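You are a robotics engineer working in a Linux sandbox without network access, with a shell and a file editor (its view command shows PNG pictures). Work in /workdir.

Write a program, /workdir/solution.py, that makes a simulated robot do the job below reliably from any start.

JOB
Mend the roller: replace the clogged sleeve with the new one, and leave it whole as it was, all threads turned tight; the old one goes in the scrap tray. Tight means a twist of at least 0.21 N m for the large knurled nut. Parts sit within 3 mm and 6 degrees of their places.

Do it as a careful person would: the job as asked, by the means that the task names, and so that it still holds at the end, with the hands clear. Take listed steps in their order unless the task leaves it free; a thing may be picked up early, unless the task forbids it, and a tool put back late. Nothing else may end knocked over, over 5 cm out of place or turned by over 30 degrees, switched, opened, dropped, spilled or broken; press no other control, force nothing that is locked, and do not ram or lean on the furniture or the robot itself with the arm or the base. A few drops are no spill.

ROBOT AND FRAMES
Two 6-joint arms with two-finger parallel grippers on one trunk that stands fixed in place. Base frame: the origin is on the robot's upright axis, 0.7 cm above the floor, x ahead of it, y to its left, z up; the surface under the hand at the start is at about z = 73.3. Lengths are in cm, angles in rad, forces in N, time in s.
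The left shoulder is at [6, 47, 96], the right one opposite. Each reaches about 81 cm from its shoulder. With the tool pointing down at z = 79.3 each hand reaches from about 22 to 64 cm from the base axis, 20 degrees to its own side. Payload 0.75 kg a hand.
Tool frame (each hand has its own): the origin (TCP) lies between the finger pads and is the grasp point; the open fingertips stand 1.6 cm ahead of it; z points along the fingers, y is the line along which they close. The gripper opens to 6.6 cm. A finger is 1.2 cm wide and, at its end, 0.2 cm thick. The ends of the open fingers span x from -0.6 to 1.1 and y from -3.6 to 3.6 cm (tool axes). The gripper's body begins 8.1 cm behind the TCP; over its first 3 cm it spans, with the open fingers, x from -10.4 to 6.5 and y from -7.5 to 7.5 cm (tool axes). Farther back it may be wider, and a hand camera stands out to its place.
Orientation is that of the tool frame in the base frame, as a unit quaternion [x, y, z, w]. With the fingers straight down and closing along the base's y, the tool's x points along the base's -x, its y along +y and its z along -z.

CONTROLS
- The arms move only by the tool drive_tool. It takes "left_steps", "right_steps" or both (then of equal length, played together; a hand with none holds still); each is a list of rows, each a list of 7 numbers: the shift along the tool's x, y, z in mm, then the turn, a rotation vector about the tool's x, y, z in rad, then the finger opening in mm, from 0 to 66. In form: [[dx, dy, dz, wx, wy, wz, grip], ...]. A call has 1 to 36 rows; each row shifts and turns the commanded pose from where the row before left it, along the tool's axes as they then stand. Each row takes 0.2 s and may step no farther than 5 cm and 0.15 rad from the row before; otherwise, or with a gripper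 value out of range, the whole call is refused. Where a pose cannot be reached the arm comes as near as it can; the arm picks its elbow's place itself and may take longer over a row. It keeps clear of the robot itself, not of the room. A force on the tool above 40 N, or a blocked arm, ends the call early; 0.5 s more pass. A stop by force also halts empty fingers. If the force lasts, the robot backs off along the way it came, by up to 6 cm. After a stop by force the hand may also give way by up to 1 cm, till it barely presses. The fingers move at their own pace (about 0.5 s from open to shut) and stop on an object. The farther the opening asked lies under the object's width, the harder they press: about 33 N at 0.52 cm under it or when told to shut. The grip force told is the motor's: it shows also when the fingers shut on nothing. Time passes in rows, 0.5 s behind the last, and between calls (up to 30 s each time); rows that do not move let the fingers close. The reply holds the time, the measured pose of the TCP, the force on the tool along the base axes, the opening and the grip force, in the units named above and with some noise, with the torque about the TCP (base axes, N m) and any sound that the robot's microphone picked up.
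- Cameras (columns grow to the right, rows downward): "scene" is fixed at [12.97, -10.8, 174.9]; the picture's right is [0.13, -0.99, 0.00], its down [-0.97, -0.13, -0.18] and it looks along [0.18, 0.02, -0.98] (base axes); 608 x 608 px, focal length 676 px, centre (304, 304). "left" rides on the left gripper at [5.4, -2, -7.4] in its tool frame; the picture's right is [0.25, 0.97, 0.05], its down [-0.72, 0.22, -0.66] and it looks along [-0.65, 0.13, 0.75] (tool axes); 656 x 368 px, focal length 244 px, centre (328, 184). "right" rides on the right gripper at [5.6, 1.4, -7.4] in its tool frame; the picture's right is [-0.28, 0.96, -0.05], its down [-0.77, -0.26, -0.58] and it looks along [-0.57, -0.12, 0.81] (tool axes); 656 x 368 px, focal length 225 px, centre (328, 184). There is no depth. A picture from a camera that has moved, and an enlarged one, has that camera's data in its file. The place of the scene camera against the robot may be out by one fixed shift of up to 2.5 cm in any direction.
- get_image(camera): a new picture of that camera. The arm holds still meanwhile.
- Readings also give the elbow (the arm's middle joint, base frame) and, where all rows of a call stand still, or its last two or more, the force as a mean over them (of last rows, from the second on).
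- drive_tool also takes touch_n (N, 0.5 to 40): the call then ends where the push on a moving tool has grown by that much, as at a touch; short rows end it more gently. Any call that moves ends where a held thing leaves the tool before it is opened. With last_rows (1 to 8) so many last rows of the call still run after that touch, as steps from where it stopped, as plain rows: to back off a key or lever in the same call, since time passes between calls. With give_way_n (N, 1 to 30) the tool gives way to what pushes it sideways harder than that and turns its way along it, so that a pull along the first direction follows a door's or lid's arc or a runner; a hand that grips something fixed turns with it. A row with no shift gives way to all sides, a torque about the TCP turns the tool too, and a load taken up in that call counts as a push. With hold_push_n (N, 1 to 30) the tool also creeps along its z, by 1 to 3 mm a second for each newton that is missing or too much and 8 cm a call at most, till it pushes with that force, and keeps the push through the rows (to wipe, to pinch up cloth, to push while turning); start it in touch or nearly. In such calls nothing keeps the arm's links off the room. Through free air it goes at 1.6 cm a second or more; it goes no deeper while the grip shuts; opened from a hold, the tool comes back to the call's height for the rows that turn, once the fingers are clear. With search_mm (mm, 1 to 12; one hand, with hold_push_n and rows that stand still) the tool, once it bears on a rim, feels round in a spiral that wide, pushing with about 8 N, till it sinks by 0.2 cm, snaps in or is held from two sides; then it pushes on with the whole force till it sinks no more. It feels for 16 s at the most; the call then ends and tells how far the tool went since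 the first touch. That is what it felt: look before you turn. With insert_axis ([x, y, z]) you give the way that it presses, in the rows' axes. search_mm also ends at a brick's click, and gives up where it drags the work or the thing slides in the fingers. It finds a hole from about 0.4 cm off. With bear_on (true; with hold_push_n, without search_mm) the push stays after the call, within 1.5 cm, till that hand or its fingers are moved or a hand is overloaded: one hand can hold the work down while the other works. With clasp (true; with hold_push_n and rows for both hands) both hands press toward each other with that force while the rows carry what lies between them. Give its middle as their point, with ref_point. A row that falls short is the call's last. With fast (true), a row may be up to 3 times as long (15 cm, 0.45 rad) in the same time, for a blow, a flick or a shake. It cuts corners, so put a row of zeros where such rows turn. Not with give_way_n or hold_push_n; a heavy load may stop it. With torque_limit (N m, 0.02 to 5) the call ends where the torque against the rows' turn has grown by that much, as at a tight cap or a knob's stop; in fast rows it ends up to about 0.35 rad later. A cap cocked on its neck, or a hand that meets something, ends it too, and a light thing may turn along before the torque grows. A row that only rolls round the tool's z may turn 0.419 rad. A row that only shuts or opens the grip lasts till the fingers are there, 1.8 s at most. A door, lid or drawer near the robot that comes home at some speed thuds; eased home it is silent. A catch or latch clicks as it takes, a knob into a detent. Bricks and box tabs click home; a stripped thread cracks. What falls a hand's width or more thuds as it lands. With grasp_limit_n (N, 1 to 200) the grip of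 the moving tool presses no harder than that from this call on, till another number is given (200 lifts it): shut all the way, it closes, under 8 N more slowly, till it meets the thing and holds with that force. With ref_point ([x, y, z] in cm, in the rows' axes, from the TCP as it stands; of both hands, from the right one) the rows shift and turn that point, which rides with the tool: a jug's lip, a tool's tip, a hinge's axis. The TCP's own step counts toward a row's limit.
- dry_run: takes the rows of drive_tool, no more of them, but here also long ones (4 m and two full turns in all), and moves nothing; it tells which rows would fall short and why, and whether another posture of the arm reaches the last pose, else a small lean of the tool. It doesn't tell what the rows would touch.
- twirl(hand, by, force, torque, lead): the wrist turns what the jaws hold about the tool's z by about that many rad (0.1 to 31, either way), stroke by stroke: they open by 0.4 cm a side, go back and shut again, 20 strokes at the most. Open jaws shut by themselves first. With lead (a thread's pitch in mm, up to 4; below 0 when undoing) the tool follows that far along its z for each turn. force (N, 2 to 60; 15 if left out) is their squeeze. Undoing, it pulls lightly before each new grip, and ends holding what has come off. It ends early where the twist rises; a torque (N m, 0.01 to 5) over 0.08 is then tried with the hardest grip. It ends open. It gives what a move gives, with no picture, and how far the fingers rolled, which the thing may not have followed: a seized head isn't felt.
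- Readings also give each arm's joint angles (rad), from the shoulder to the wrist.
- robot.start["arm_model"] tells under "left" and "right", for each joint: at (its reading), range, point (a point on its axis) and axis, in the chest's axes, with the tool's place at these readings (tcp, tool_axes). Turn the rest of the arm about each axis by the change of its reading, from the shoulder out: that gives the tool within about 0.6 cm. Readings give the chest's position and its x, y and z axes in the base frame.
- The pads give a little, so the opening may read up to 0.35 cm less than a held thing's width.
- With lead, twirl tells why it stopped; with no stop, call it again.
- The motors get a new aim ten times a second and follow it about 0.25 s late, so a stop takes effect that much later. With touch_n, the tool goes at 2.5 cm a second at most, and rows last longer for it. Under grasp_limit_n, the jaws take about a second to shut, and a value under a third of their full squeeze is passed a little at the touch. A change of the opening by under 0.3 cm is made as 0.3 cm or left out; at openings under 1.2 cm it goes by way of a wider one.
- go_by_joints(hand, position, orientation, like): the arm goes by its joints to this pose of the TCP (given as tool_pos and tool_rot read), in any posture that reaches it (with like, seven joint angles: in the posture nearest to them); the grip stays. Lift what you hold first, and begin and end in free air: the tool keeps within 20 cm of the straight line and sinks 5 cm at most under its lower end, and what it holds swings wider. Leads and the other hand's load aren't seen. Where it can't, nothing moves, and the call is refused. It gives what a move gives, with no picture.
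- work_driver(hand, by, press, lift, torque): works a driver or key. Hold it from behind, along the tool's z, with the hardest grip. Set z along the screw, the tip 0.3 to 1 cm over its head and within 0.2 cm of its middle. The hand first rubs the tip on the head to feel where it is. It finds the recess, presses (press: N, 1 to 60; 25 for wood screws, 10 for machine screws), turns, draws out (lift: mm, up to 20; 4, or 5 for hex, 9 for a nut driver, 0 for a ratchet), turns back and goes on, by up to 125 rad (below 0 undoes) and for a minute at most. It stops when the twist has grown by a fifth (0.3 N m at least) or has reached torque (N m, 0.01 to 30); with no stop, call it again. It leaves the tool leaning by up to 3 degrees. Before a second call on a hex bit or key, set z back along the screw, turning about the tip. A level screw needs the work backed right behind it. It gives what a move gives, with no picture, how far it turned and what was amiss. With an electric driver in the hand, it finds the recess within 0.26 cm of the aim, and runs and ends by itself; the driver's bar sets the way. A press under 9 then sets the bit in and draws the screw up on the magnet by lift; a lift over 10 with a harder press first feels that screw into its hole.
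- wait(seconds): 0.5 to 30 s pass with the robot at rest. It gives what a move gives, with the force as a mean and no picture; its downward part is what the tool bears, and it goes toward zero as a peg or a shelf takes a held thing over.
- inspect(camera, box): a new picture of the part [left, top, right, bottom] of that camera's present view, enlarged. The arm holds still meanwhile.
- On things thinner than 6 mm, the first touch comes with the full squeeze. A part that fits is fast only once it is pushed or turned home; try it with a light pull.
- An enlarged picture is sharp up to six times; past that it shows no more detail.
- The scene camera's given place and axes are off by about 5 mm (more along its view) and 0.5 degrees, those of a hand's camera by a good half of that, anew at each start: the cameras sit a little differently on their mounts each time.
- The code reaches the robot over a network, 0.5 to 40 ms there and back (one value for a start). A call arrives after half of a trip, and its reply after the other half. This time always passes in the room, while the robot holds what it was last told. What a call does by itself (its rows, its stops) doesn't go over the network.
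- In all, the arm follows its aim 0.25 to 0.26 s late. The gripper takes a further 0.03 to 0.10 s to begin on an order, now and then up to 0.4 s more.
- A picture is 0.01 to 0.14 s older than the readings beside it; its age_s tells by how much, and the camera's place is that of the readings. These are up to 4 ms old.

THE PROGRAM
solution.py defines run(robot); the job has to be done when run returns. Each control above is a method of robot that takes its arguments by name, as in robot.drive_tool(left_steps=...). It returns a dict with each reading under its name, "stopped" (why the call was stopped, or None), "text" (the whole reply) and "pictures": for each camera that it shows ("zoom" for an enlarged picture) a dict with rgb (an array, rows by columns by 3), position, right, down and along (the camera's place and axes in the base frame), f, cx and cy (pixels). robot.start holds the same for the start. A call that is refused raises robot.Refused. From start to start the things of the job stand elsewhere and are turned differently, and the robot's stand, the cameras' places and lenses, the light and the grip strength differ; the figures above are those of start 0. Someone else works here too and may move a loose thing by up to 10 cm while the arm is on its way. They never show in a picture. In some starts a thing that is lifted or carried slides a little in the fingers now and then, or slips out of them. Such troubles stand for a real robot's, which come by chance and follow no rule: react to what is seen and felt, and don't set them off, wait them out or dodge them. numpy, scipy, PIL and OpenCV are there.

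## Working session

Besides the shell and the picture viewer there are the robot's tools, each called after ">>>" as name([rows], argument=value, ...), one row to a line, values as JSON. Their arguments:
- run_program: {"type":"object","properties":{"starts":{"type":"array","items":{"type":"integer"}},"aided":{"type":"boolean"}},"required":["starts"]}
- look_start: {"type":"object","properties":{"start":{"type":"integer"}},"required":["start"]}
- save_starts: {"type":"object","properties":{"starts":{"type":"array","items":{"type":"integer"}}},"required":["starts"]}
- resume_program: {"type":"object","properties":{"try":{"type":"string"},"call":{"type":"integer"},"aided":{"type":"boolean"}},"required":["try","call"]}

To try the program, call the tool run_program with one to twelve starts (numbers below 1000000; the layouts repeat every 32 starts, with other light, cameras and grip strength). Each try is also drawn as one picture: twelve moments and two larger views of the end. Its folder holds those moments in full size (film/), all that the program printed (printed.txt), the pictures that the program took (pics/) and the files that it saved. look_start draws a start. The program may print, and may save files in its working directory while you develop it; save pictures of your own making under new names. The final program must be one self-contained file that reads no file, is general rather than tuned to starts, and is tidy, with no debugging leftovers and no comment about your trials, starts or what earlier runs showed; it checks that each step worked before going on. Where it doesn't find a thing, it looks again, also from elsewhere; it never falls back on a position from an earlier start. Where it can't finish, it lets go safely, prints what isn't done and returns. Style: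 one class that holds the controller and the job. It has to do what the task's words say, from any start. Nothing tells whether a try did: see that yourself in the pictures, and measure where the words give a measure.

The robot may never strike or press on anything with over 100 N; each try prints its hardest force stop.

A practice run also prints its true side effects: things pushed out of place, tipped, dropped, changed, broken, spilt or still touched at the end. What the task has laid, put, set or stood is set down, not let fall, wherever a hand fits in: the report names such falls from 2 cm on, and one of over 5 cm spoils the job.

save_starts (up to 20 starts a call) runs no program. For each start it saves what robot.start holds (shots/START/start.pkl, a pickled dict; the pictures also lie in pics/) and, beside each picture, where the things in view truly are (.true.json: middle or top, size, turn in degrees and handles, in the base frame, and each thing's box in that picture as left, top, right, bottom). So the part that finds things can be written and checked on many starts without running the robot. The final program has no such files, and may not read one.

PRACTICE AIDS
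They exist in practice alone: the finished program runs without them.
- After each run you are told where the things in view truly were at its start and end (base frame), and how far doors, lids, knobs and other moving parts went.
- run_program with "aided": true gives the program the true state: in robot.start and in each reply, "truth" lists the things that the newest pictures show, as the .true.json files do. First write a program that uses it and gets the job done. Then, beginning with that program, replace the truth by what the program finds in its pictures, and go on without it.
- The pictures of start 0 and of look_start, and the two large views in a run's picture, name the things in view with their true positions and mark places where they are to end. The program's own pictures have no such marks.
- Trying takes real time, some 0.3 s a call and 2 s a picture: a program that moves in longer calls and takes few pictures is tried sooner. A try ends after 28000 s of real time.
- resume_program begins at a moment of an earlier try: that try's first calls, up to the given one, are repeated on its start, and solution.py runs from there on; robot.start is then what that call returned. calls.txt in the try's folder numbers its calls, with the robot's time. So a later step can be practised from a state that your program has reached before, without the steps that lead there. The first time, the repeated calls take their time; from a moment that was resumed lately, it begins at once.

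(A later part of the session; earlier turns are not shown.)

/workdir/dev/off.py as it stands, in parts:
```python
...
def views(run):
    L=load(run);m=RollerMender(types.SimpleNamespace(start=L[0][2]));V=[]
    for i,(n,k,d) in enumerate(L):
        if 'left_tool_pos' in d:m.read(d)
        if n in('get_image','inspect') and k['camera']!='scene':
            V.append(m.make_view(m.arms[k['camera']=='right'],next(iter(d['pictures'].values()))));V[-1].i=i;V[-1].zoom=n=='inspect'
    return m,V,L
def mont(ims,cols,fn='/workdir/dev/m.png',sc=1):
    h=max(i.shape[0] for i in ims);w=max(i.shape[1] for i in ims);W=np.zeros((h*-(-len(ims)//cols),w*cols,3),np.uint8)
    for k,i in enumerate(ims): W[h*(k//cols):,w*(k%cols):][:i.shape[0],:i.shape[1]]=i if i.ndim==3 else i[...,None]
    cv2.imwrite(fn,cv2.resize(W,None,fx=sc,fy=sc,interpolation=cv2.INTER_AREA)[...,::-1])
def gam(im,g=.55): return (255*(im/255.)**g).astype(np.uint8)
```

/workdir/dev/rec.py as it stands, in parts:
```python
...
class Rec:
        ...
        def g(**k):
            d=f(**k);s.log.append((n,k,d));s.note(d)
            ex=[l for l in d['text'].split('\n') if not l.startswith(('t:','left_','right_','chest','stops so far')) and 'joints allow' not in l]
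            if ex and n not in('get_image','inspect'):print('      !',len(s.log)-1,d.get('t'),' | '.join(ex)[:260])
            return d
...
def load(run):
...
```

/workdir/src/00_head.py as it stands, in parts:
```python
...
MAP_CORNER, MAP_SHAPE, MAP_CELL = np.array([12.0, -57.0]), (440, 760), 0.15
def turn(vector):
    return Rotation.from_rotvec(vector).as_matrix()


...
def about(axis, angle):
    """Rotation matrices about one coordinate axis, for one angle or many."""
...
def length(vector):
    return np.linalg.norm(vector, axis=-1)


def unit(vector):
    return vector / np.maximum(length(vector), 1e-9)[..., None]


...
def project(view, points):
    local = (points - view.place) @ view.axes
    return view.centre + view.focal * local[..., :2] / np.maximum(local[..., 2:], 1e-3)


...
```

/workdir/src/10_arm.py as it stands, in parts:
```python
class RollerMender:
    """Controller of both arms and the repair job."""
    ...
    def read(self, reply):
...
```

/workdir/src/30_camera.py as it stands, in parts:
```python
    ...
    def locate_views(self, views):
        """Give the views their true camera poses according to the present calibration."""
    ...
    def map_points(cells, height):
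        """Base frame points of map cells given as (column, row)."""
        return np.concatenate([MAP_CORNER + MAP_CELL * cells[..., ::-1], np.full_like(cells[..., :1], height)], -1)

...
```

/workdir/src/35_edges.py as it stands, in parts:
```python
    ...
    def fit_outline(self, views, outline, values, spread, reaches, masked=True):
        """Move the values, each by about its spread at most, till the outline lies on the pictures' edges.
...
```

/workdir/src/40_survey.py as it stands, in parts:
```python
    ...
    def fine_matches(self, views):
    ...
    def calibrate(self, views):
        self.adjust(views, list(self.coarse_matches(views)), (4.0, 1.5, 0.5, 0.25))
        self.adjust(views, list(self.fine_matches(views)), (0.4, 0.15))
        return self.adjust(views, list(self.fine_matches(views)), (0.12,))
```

View /workdir/dev/m.png

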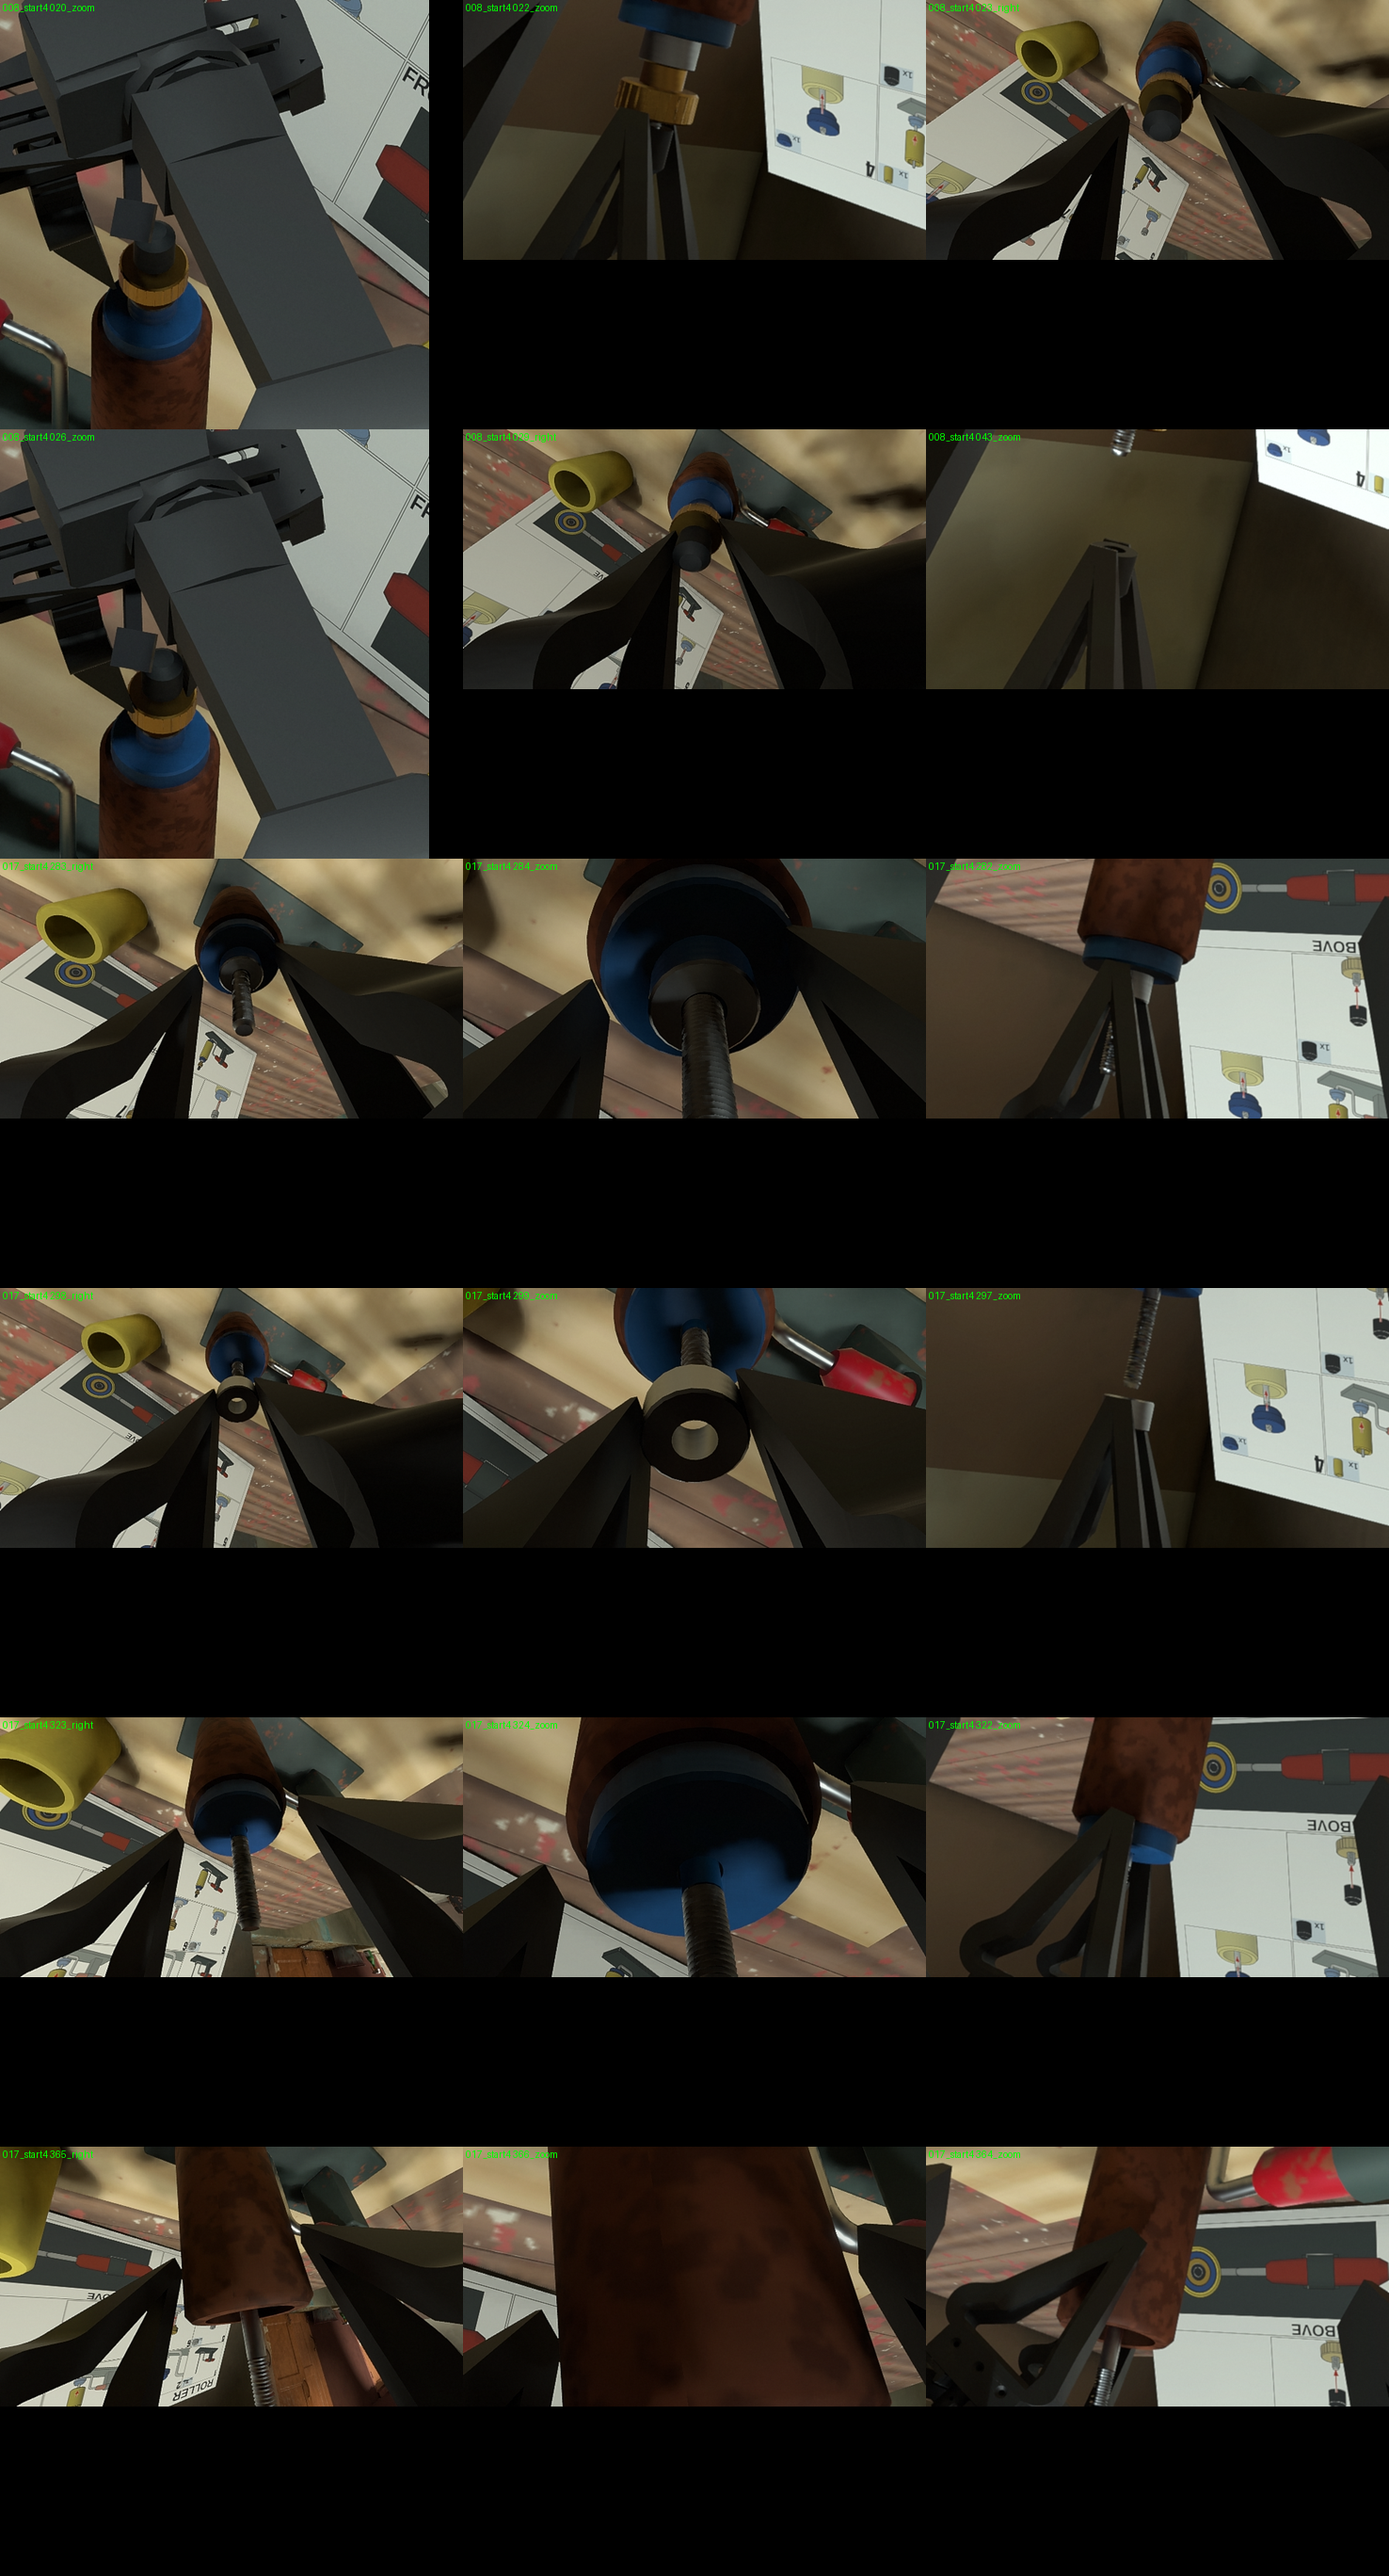

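```bash
cd /workdir && cat > dev/t1.py <<'E'
exec(open('dev/off.py').read())
ims=[]
for r in ['024_start0','024_start34','024_start38']:
    m,V,L=views(r)
    for k in (0,16):
        W=V[k:k+8];v=W[0];im=np.mean([np.log(x.rgb+8.) for x in W],0);im=((im-im.min())/(im.max()-im.min())*255).astype(np.uint8)
        c=project(v,v.tool[0]+v.tool[1]@[0,0,1.6]).astype(int);print(r,v.arm.mount[0],v.focal,v.width)
        ims.append(cv2.resize(im[c[1]-50:c[1]+90,c[0]-165:c[0]+165],None,fx=2,fy=2,interpolation=cv2.INTER_CUBIC))
mont(ims,2)
E
python dev/t1.py; python - <<'E'
exec(open('/workdir/dev/off.py').read())
M=[]
for i in range(32):
    m=RollerMender(types.SimpleNamespace(start=pickle.load(open(f'/workdir/shots/{i}/start.pkl','rb'))))
    for a in m.arms: M.append(np.r_[a.mount[0],a.mount[1][:,2],m.robot.start['pictures'][a.name]['f']])
M=np.array(M);print(M.min(0),M.max(0),M.mean(0),M.std(0))
E
```

```text
024_start0 [ 5.54 -1.96 -7.5 ] 243.9 6.59
024_start0 [ 5.7   1.44 -7.5 ] 225.3 6.59
024_start34 [ 4.84 -1.42 -7.41] 213.2 6.59
024_start34 [ 5.08  1.51 -7.57] 213.7 6.59
024_start38 [ 5.4  -0.88 -7.16] 217.6 6.61
024_start38 [ 5.24  0.93 -7.01] 242.3 6.61
[  4.38  -1.96  -7.6   -0.65  -0.22   0.75 195.1 ] [  5.8    1.98  -6.96  -0.5    0.23   0.85 247.4 ] [  5.24   0.    -7.3   -0.57  -0.     0.8  221.64] [ 0.33  1.44  0.18  0.04  0.16  0.03 17.67]
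```

View /workdir/dev/m.png

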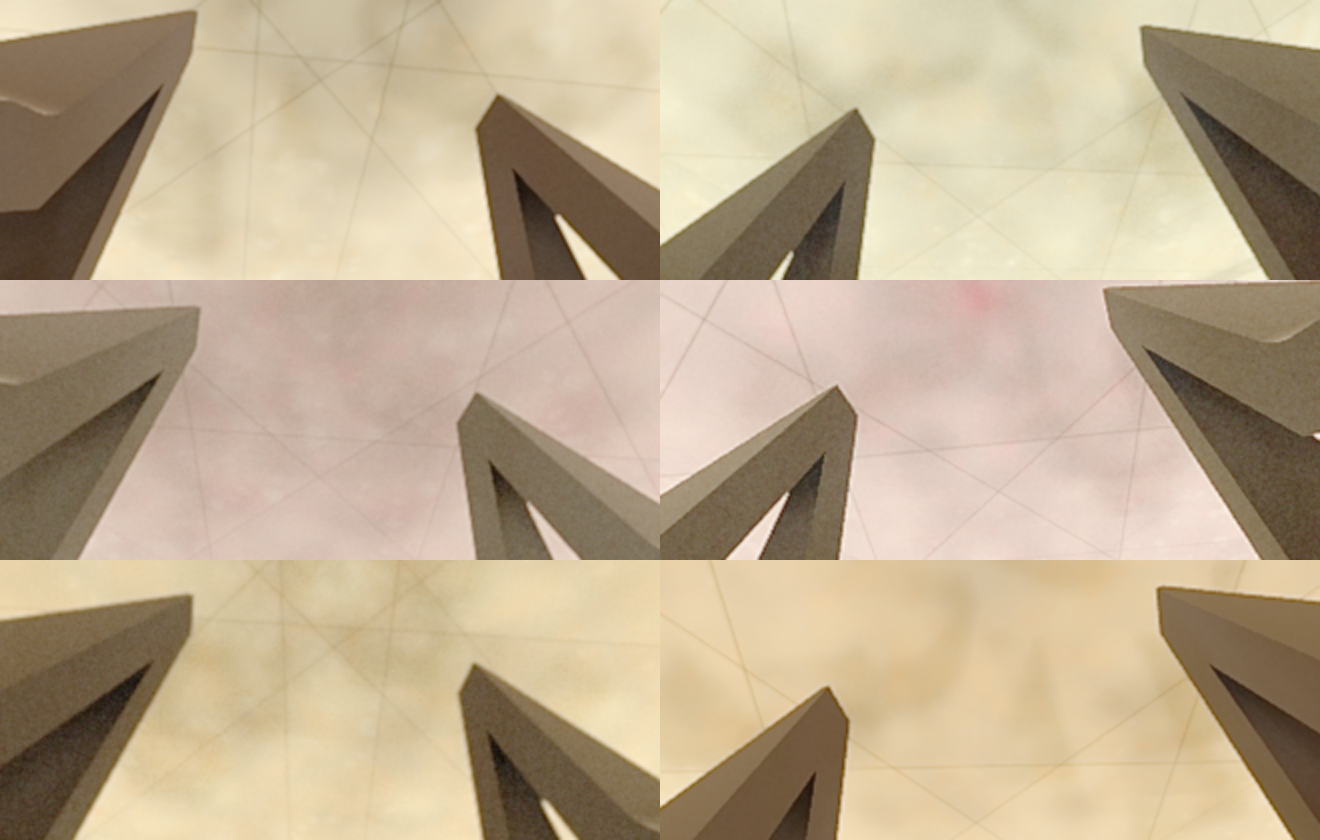

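```bash
cd /workdir && cat > dev/fing2.py <<'E'
exec(open('dev/off.py').read())
B=np.array([[2.0,2.6,-3.5],[.95,.15,1.6],[-.2,.05,1.6],[-1.0,.05,-3]])
t=np.linspace(.12,.88,20)[:,None,None]
def chain(P,v,s): return (P+[0,v.width/2,0])*[1,s,1]
def seg(E,v):
    P=(E[:,0]+t*(E[:,1]-E[:,0])).reshape(-1,3);D=np.tile(unit(E[:,1]-E[:,0]),(len(t),1))
    return v.tool[0]+P@v.tool[1].T,D@v.tool[1].T,np.ones(len(P),bool)
def ol(x,v): return seg(np.concatenate([np.stack([c[:-1],c[1:]],1) for c in (chain(B,v,1)-x,chain(B,v,-1)-x)]),v)
def lines(m,W):
    v=types.SimpleNamespace(**vars(W[0]));v.rgb=np.mean([x.rgb for x in W],0).astype(np.uint8)
    x,s=m.fit_outline([v],ol,np.zeros(3),[.3,.3,.5],(.9,.4,.2),False);out=[];im=cv2.resize(gam(v.rgb),None,fx=2,fy=2)
    cam=v.tool[1].T@v.axes
    for sg in(1,-1):
        def ch(y): return chain(B,v,sg)-x+y.reshape(4,2)@cam[:,:2].T
        def o2(y,v): c=ch(y);return seg(np.stack([c[:-1],c[1:]],1),v)
        y,s=m.fit_outline([v],o2,np.zeros(8),[.2,.2,.07,.07,.07,.07,.2,.2],(.3,.15,.1,.1),False)
        out.append(((project(v,v.tool[0]+ch(y)@v.tool[1].T)-v.centre)/v.focal,sg,s))
        for p in project(v,o2(y,v)[0]):cv2.circle(im,tuple(np.rint(p*2+.5).astype(int)),1,(255,0,0),-1)
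    IM.append(im[160:600,250:1050])
    return dict(w=v.width,L=out,f=v.focal)
C=[];IM=[]
for r in sorted(glob.glob('runs/02[124]*')):
    m,V,L=views(r[5:])
    for k,a in enumerate(m.arms):
        c=dict(mount=a.mount,run=r,sets=[])
        if '024' in r:
            S=[V[16*k:16*k+8],V[16*k+8:16*k+16]];c['pics']=[lines(m,W) for W in S]
            for W in S:
                MAP_CELL=.1;MAP_SHAPE=(500,500);MAP_CORNER=W[0].tool[0][:2]-25
                a.offset*=0;a.mount_error*=0;m.table=74;m.locate_views(W)
                try:
                    m.calibrate(W);print(r,k,m.dbg,a.mount_error)
                    O=[];P=[]
                    for i,j,h,th in m.fine_matches(W):
                        O.append(np.tile([i,j],(len(h),1)));P.append(np.stack([(project(W[n],m.map_points(x,m.table))-W[n].centre)/W[n].focal for n,x in((i,h),(j,th))],1))
                    c['sets'].append(dict(O=np.concatenate(O),P=np.concatenate(P),tools=[w.tool for w in W],table=m.table,me=a.mount_error.copy()))
                except Exception as e: print(r,k,e)
                a.offset*=0;a.mount_error*=0;m.locate_views(V)
        else: c['pics']=[lines(m,[v for v in V if v.arm is a])]
        print(r,k,[round(l[2],2) for p in c['pics'] for l in p['L']]);C.append(c)
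pickle.dump(C,open('dev/fing.pkl','wb'));mont(IM[-6:],3,sc=.6)
E
time python dev/fing2.py
```

```text
runs/021_start0 0 [np.float64(1.0), np.float64(1.0)]
runs/021_start0 1 [np.float64(1.0), np.float64(1.0)]
runs/021_start1 0 [np.float64(1.0), np.float64(1.0)]
runs/021_start1 1 [np.float64(1.0), np.float64(1.0)]
runs/022_start12 0 [np.float64(1.0), np.float64(1.0)]
runs/022_start12 1 [np.float64(1.0), np.float64(1.0)]
runs/022_start15 0 [np.float64(0.87), np.float64(1.0)]
runs/022_start15 1 [np.float64(0.95), np.float64(0.83)]
runs/022_start16 0 [np.float64(1.0), np.float64(1.0)]
runs/022_start16 1 [np.float64(1.0), np.float64(1.0)]
runs/022_start24 0 [np.float64(1.0), np.float64(0.67)]
runs/022_start24 1 [np.float64(1.0), np.float64(1.0)]
runs/022_start26 0 [np.float64(0.67), np.float64(0.7)]
runs/022_start26 1 [np.float64(1.0), np.float64(1.0)]
runs/022_start29 0 [np.float64(1.0), np.float64(1.0)]
runs/022_start29 1 [np.float64(1.0), np.float64(1.0)]
runs/022_start4 0 [np.float64(1.0), np.float64(1.0)]
runs/022_start4 1 [np.float64(1.0), np.float64(1.0)]
runs/022_start9 0 [np.float64(1.0), np.float64(1.0)]
runs/022_start9 1 [np.float64(1.0), np.float64(1.0)]
runs/024_start0 0 (421, np.int64(303), np.int64(387), np.float64(0.046)) [-1.21  0.24 -0.02 -0.    0.    0.  ]
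runs/024_start0 0 (592, np.int64(463), np.int64(559), np.float64(0.04)) [-0.81  0.09 -0.29 -0.    0.    0.  ]
runs/024_start0 0 [np.float64(1.0), np.float64(1.0), np.float64(1.0), np.float64(1.0)]
runs/024_start0 1 (688, np.int64(547), np.int64(650), np.float64(0.036)) [-1.97 -0.62  0.03  0.   -0.    0.  ]
runs/024_start0 1 (596, np.int64(459), np.int64(566), np.float64(0.045)) [-1.62 -0.54 -0.04  0.   -0.   -0.  ]
runs/024_start0 1 [np.float64(1.0), np.float64(1.0), np.float64(1.0), np.float64(1.0)]
runs/024_start34 0 (522, np.int64(389), np.int64(489), np.float64(0.046)) [-0.85  0.24 -0.08  0.   -0.    0.  ]
runs/024_start34 0 (611, np.int64(492), np.int64(580), np.float64(0.036)) [-1.12  0.3  -0.05  0.   -0.   -0.  ]
runs/024_start34 0 [np.float64(1.0), np.float64(1.0), np.float64(1.0), np.float64(0.9)]
runs/024_start34 1 (306, np.int64(206), np.int64(275), np.float64(0.053)) [-1.73 -0.33 -0.1  -0.   -0.   -0.  ]
runs/024_start34 1 (575, np.int64(437), np.int64(546), np.float64(0.04)) [-1.59 -0.3   0.07 -0.   -0.   -0.  ]
runs/024_start34 1 [np.float64(1.0), np.float64(1.0), np.float64(1.0), np.float64(1.0)]
runs/024_start38 0 (948, np.int64(861), np.int64(941), np.float64(0.025)) [-3.6   0.6   0.16 -0.   -0.   -0.  ]
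runs/024_start38 0 (1374, np.int64(1119), np.int64(1349), np.float64(0.044)) [-2.22  0.37 -0.11 -0.    0.   -0.  ]
runs/024_start38 0 [np.float64(1.0), np.float64(1.0), np.float64(0.67), np.float64(1.0)]
runs/024_start38 1 (463, np.int64(392), np.int64(443), np.float64(0.029)) [-1.05 -0.19 -0.06 -0.    0.    0.  ]
runs/024_start38 1 (795, np.int64(710), np.int64(781), np.float64(0.027)) [-0.79 -0.16 -0.22 -0.    0.   -0.  ]
runs/024_start38 1 [np.float64(1.0), np.float64(1.0), np.float64(1.0), np.float64(0.95)]
runs/024_start61 0 (554, np.int64(465), np.int64(537), np.float64(0.037)) [-1.31  0.28 -0.09  0.   -0.    0.  ]
runs/024_start61 0 (628, np.int64(503), np.int64(597), np.float64(0.032)) [-1.    0.13 -0.2   0.   -0.    0.  ]
runs/024_start61 0 [np.float64(1.0), np.float64(1.0), np.float64(1.0), np.float64(0.92)]
runs/024_start61 1 (358, np.int64(278), np.int64(336), np.float64(0.045)) [-1.02 -0.22  0.   -0.   -0.    0.  ]
runs/024_start61 1 (581, np.int64(486), np.int64(565), np.float64(0.036)) [-0.84 -0.19 -0.05 -0.   -0.   -0.  ]
runs/024_start61 1 [np.float64(1.0), np.float64(1.0), np.float64(1.0), np.float64(1.0)]
real	0m52.353s
user	1m2.788s
sys	0m3.916s
```

```bash
cd /workdir && cat > dev/fing3.py <<'E'
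exec(open('dev/off.py').read())
np.set_printoptions(precision=3)
C=pickle.load(open('dev/fing.pkl','rb'))
def h(p): return np.concatenate([p,np.ones_like(p[...,:1])],-1)
# roll sets: axis in camera frame -> (rot x, rot y, plane angle)
for c in C:
    c['ax']=[]
    for s in c['sets']:
        P=np.array([t[0] for t in s['tools']]);R=np.array([t[1] for t in s['tools']]);S=h(s['P']);O=s['O']
        def res(x,tol):
            cam=turn(x[:3])@c['mount'][1];T=turn(np.r_[x[3:5],0]);RR=T@R@about(2,np.r_[0,x[6:]]);pl=(P-P[0])+RR@c['mount'][0]+[0,0,x[5]]
            ray=np.einsum('nkij,nkj->nki',(RR@cam)[O],S);g=np.diff(pl[O][...,:2]-ray[...,:2]/ray[...,2:]*pl[O][...,2:],axis=1)[:,0]/tol*15/pl[0,2]
            return np.r_[(g/np.sqrt(1+length(g)**2)[:,None]).ravel(),x[6:]/.05]
        x=np.r_[np.zeros(5),P[0,2]-74,np.zeros(7)]
        for tol in(3,1,.3,.1,.05):x=least_squares(res,x,args=(tol,),x_scale='jac').x
        print(c['run'][9:],np.degrees(x[:3]),x[5].round(2),np.degrees(x[6:]).round(2));c['ax'].append(x[:3])
def model(g): return np.array([[g[0],g[1],-3.5],[g[2],g[3],1.6],[g[4],g[5],1.6+g[9]],[g[6],g[7],-3],[g[8],g[5],1.6],[g[10],g[11],1.6]])
def res(x):
    G=model(x[:12]);E=G[[[0,1],[4,2],[5,3]]];o=[(x[:12]-x0[:12])/np.r_[1,1,1,.1,1,.05,1,1,1,.1,1,.1]]
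    for c,e in zip(C,x[12:].reshape(-1,6)):
        o.append(e/[.3,.3,.3,.005,.005,.005]);cam=turn(e[3:])@c['mount'][1];pl=c['mount'][0]+e[:3]
        for a in c['ax']:
            o.append(np.r_[e[3:5]-a[:2],e[5]-a[2]-np.arctan2(pl[1],pl[0])+np.arctan2(*c['mount'][0][1::-1])]/.002)
        for p in c['pics']:
            for px,sg,s in p['L']:
                if s<.99:continue
                X=((E+[0,p['w']/2,0])*[1,sg,1]-pl)@cam;n=np.cross(X[:,0],X[:,1]);n/=length(n[:,:2])[:,None]
                o.append((np.einsum('ij,kij->ki',n,h(np.array([px[:-1]*.8+.2*px[1:],px[:-1]*.2+.8*px[1:]])))*p['f']/.2).ravel())
    return np.concatenate(o)
x0=np.r_[2,2.6,.95,.15,-.2,.05,-1,.05,.95,0,-.2,.05,np.zeros(6*len(C))]
r=least_squares(res,x0,x_scale='jac',loss='soft_l1',max_nfev=25);print(model(r.x),np.sqrt(np.diag(np.linalg.inv(r.jac.T@r.jac)))[:12],np.percentile(abs(r.fun),[50,90,99]))
E=r.x[12:].reshape(-1,6);print(E.mean(0),E.std(0));print(E[-8:]);print(np.std([e[:3]@c['mount'][1] for e,c in zip(E,C)],0))
E
time python dev/fing3.py
```

```text
start0 [-0.006  0.067  2.233] 8.39 [-0.11 -0.13 -0.16 -0.06 -0.07  0.08 -0.02]
start0 [-0.02   0.05   2.249] 14.52 [ 0.   -0.03 -0.07 -0.05  0.01 -0.05 -0.02]
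start0 [ 0.165 -0.125  1.695] 7.69 [ 0.16 -0.07 -0.03  0.05  0.19  0.13  0.12]
start0 [ 0.173 -0.141  1.797] 13.77 [0.1  0.13 0.05 0.12 0.16 0.13 0.11]
start34 [ 0.09  -0.06   0.263] 6.89 [0.02 0.02 0.05 0.18 0.1  0.07 0.1 ]
start34 [ 0.003 -0.084  0.544] 12.69 [-0.07 -0.02 -0.05 -0.07 -0.02 -0.04  0.06]
start34 [-0.143 -0.216 -3.02 ] 7.89 [-0.01 -0.3  -0.05 -0.32 -0.02 -0.   -0.05]
start34 [-0.238 -0.134 -2.686] 14.38 [ 0.02  0.14 -0.01  0.11  0.01  0.02  0.01]
start38 [ 0.455  0.723 -0.943] 7.65 [ 0.35  0.15  0.7  -0.05 -1.42 -0.03  0.48]
start38 [-0.251 -0.034  0.149] 12.98 [-0.14 -0.11 -0.13 -0.14 -0.12  0.03  0.  ]
start38 [-0.125  0.013  0.218] 6.44 [ 0.09  0.1   0.09  0.08 -0.03  0.    0.05]
start38 [-0.135  0.047  0.386] 12.34 [ 0.01  0.04  0.02  0.   -0.    0.01 -0.04]
start61 [ 0.222 -0.154  2.922] 5.66 [-0.05 -0.07  0.04 -0.03 -0.06  0.05 -0.04]
start61 [ 0.173 -0.114  3.113] 11.25 [ 0.04  0.07 -0.02 -0.06 -0.05  0.01 -0.03]
start61 [ 0.087 -0.35   0.06 ] 6.03 [0.2  0.11 0.13 0.   0.08 0.1  0.1 ]
start61 [-0.04  -0.224  0.329] 12.05 [-0.02 -0.03 -0.02 -0.08  0.01  0.02  0.01]
[[ 1.964  2.439 -3.5  ]
 [ 0.937  0.169  1.6  ]
 [-0.457  0.016  1.572]
 [-1.637  0.453 -3.   ]
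 [ 1.438  0.016  1.6  ]
 [-0.045  0.014  1.6  ]] [0.033 0.021 0.034 0.02  1.039 0.003 0.035 0.008 1.135 0.027 0.035 0.006] [0.412 1.414 5.38 ]
[ 0.043 -0.019  0.027  0.     0.    -0.   ] [0.202 0.198 0.337 0.003 0.002 0.003]
[[-0.126 -0.164 -0.306  0.001  0.001 -0.004]
 [ 0.016 -0.173  0.198  0.009 -0.002  0.003]
 [ 0.138 -0.061 -0.051 -0.    -0.001 -0.001]
 [-0.309  0.152 -0.063 -0.003 -0.003  0.001]
 [ 0.173 -0.003 -0.189 -0.003  0.001  0.005]
 [ 0.214 -0.026  0.284  0.     0.001  0.   ]
 [ 0.458 -0.476 -0.446  0.003 -0.001 -0.005]
 [ 0.236  0.02   0.024  0.    -0.004  0.002]]
[0.179 0.205 0.345]
real	0m11.635s
user	0m15.122s
sys	0m0.086s
```

```bash
cd /workdir && python - <<'E'
exec(open('/workdir/dev/off.py').read())
np.set_printoptions(precision=3)
import json
for r in ['024_start0','021_start0']:
  m,V,L=views(r);s=L[0][2]
  for a in m.arms:
    R=Rotation.from_quat(s[a.name+'_tool_rot']).as_matrix();p=np.array(s[a.name+'_tool_pos']);print(a.mount[0],R.T@(np.array(s['pictures'][a.name]['position'])-p),R.T@(np.array(json.load(open(f'start0/pics/000_{a.name}.json'))['position'])-p))
    mo=s['arm_model'][a.name];print(np.array(mo['tool_axes'])@(np.array(mo['tcp'])-mo['point'][6]),np.array(mo['tool_axes'])@mo['axis'][6])
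print(L[1][2]['text'])
print(json.dumps(L[0][2]['truth'][:3]))
E
```

```text
[ 5.536 -1.956 -7.503] [ 5.537 -1.992 -7.506] [ 5.537 -1.992 -7.506]
[-0.003  0.     9.492] [-0.001  0.    -1.   ]
[ 5.696  1.436 -7.499] [ 5.708  1.406 -7.51 ] [ 5.708  1.406 -7.51 ]
[ 0.007 -0.007  9.503] [0.001 0.    1.   ]
[ 5.536 -1.956 -7.503] [ 5.537 -1.992 -7.506] [ 5.537 -1.992 -7.506]
[-0.003  0.     9.492] [-0.001  0.    -1.   ]
[ 5.696  1.436 -7.499] [ 5.708  1.406 -7.51 ] [ 5.708  1.406 -7.51 ]
[ 0.007 -0.007  9.503] [0.001 0.    1.   ]
t: 2.1
left_tool_pos: [30.32, 50.89, 113.62]
left_tool_rot: [0.002, 1.0, -0.001, -0.007]
left_wrist_force: [7.3, -0.7, 6.0]
left_torque: [-0.01, -0.14, 0.14]
left_gripper_width: 6.59
left_finger_force: 0.0
left_joint angles: [-0.159, -0.333, 0.0, 1.658, 0.0, 1.831, -0.162]
left_elbow: [1.9, 46.29, 126.28]
right_tool_pos: [35.41, -22.18, 105.41]
right_tool_rot: [-0.002, 1.0, -0.007, -0.008]
right_wrist_force: [-0.4, -1.9, -1.7]
right_torque: [0.08, -0.02, 0.01]
right_gripper_width: 6.59
right_finger_force: 0.0
right_joint angles: [0.702, 0.099, 0.0, 1.466, 0.0, 1.597, 0.698]
right_elbow: [12.8, -41.19, 125.31]
chest position: [-0.01, -0.02, 96.0]
chest axes: [[1.0, 0.0, 0.0], [0.0, 1.0, 0.0], [0.0, 0.0, 1.0]]
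[{"name": "new sleeve", "centre": [39.5, -22.4, 79.1], "size": [5.2, 5.2, 9.7], "yaw": -85.0, "tilt": 0, "foot_top_z": [74.2, 83.9]}, {"name": "blue end disc", "centre": [37.2, -2.4, 88.6], "size": [4.2, 4.2, 2.1], "yaw": -86.0, "tilt": 180, "foot_top_z": [87.5, 89.7]}, {"name": "steel bush", "centre": [37.2, -2.4, 90.2], "size": [2.1, 2.1, 1.2], "yaw": -86.0, "tilt": 0, "foot_top_z": [89.7, 90.8]}]
```

```bash
cd /workdir && python dev/free2.py gain grav | cut -c1-330; cat dev/free.py | head -40
```

```text
[[], ['gain'], ['grav'], ['back'], ['gsign'], ['base'], ['link'], ['s5'], ['axis'], ['gain', 'quad'], ['gain', 'back'], ['gain', 'grav'], ['gain', 'base'], ['back', 'grav'], ['back', 'base'], ['gain', 'grav', 'back', 'gsign', 'base', 'link', 'quad', 's5', 'axis']]
_start0 [6148, 2484, 1522, 3901, 2912, 4230, 5603, 6071, 4521, 1654, 1144, 898, 1869, 1144, 2803, 246] [ 1.  -1.2  0.7  0.3 -0.2  0.1  0.6 -0.2  0.9  1.5  0.5  0.  -0.   1.1 -4.1  4.9  2.1 -0.  -0.   0.5 -1.8  7.7  2.4 -0. ]
_start1 [878, 481, 602, 632, 712, 458, 707, 821, 626, 383, 407, 436, 352, 491, 373, 162] [ 0.  -0.   0.5  0.5  0.5  0.   0.1 -0.2  0.4 -0.4  0.4  0.1 -0.   0.1 -0.2  1.4  0.8 -0.  -0.   0.2 -0.5 -0.7  2.4 -0. ]
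start12 [6186, 3576, 2380, 3623, 3792, 3977, 5555, 5678, 4279, 2270, 2385, 1370, 2850, 1819, 2681, 238] [ 0.5 -0.6  0.9  1.5  0.8 -0.   0.  -0.3  0.4  1.7 -0.  -0.  -0.   0.7 -1.7  7.5  4.2 -0.  -0.   0.2 -0.3  7.  -0.3 -0. ]
start15 [4094, 2827, 3076, 3101, 3157, 2593, 3801, 4020, 3894, 2259, 2137, 2407, 1894, 2385, 2152, 777] [-0.5  5.9  0.4 -1.1  1.1 -0.1 -0.3 -0.3 -1.1  1.  -1.   0.1 -0.  -2.6  2.8 -0.5  3.5 -0.  -0.  -0.3 -0.2  4.3 -0.1 -0. ]
start16 [7365, 3815, 2458, 4622, 4226, 5454, 6567, 7140, 5419, 2038, 2464, 973, 3028, 1445, 3412, 254] [ 0.1 -0.7  0.4  2.1  0.4 -0.1  0.6 -3.5  0.7  1.7 -0.  -0.1 -0.   0.4 -2.3  9.3  3.6 -0.  -0.   2.  -2.6  8.9  2.  -0. ]
start24 [1010, 809, 542, 687, 743, 808, 956, 999, 882, 576, 551, 460, 688, 396, 626, 208] [-0.1 -0.7  0.3  0.6  0.3 -0.   0.   0.6 -0.   0.7 -0.1 -0.  -0.   0.4 -0.5  2.1  1.1 -0.  -0.  -0.3 -0.4  3.5  0.2 -0. ]
start26 [3080, 2372, 2647, 2455, 2529, 1933, 2737, 3072, 2097, 1830, 2015, 2182, 1621, 2052, 1657, 693] [-0.3 -2.1 -0.3  0.5  0.1 -0.   0.1  0.7 -0.2  0.4  0.2 -0.  -0.   0.7 -0.7  1.3  3.1 -0.  -0.  -0.3  0.   2.5  2.5 -0. ]
start29 [1761, 1300, 1255, 1347, 1325, 1265, 1588, 1722, 1559, 1094, 1122, 1095, 1111, 1132, 1018, 527] [-0.2 -0.3 -0.5  0.1 -0.5 -0.  -0.3  0.4  0.1  0.3  0.7  0.  -0.  -0.1 -0.4  1.8 -0.3 -0.  -0.  -0.2  0.5  1.   3.7 -0. ]
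_start4 [737, 511, 376, 484, 517, 433, 670, 721, 498, 318, 376, 261, 363, 290, 355, 68] [ 0.  -0.3 -0.   0.4 -0.   0.  -0.1  1.5  0.3  0.7  0.6  0.  -0.   0.1  0.1  1.6 -0.2 -0.  -0.  -0.6  0.7  3.4  2.3 -0. ]
_start9 [1873, 1214, 1079, 1180, 1355, 1049, 1647, 1818, 1507, 876, 842, 645, 752, 803, 821, 125] [ 0.1 -0.4  0.5  0.9  0.5  0.   0.1 -0.6  0.6  0.6  0.7 -0.  -0.   0.4  0.2  4.   1.3 -0.  -0.   0.4 -0.9  2.6  3.3 -0. ]
exec(open('dev/off.py').read())
for r in sys.argv[1:]:
    m,V,L=views(r);V=V[:16];T=truth(L);m.calibrate(V);z=np.mean(T['roller job board']['foot_top_z'])-.45
    for it in range(2):
        M=list(m.fine_matches(V));ow=[];px=[]
        for i,j,a,b in M:
            ow.append(np.tile([i,j],(len(a),1)));px.append(np.stack([(project(V[k],m.map_points(c,m.table))-V[k].centre)/V[k].focal for k,c in((i,a),(j,b))],1))
        ow=np.concatenate(ow)[::2];px=np.concatenate(px)[::2]
        P0=np.array([v.place for v in V])+UP*(z-m.table);A0=np.array([v.axes for v in V]);m.table=z
        S=np.concatenate([px,np.ones_like(px[...,:1])],-1)
        def gaps(x):
            y=x.reshape(16,6);P=(P0+y[:,:3])[ow];A=(turn(y[:,3:]/30)@A0)[ow]
            ray=np.einsum('nkij,nkj->nki',A,S);s=ray[...,:2]/ray[...,2:]
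            a=np.diff(P[...,:2]+s*(m.table-P[...,2:]),axis=1)[:,0];b=a+.9*(s[:,1]-s[:,0])
            return np.where(1.3*length(b)[:,None]<length(a)[:,None],b,a)
        def f(x):
            g=gaps(x)/(.2,.1)[it];return np.r_[(g/np.sqrt(1+length(g)**2)[:,None]).ravel(),x*.3]
        R=least_squares(f,np.zeros(96),max_nfev=15);x=R.x;g=length(gaps(x));print(r,len(g),(g<.1).sum(),(g<.3).sum(),np.median(g[g<.3]))
        for v,p,a,y in zip(V,P0,A0,x.reshape(16,6)):v.place=p+y[:3];v.axes=turn(y[3:]/30)@a
    J=R.jac[:-96]
    prev=[]
    for v in V:
        k=[i for i in range(v.i-1) if 'left_tool_pos' in L[i][2]][-1];m.read(L[k][2]);prev.append(v.arm.q.copy())
    pickle.dump(dict(H=J.T@J,q=[v.q for v in V],prev=prev,P=[v.place for v in V],A=[v.axes for v in V],arms=m.arms),open(f'dev/free_{r}.pkl','wb'))
```

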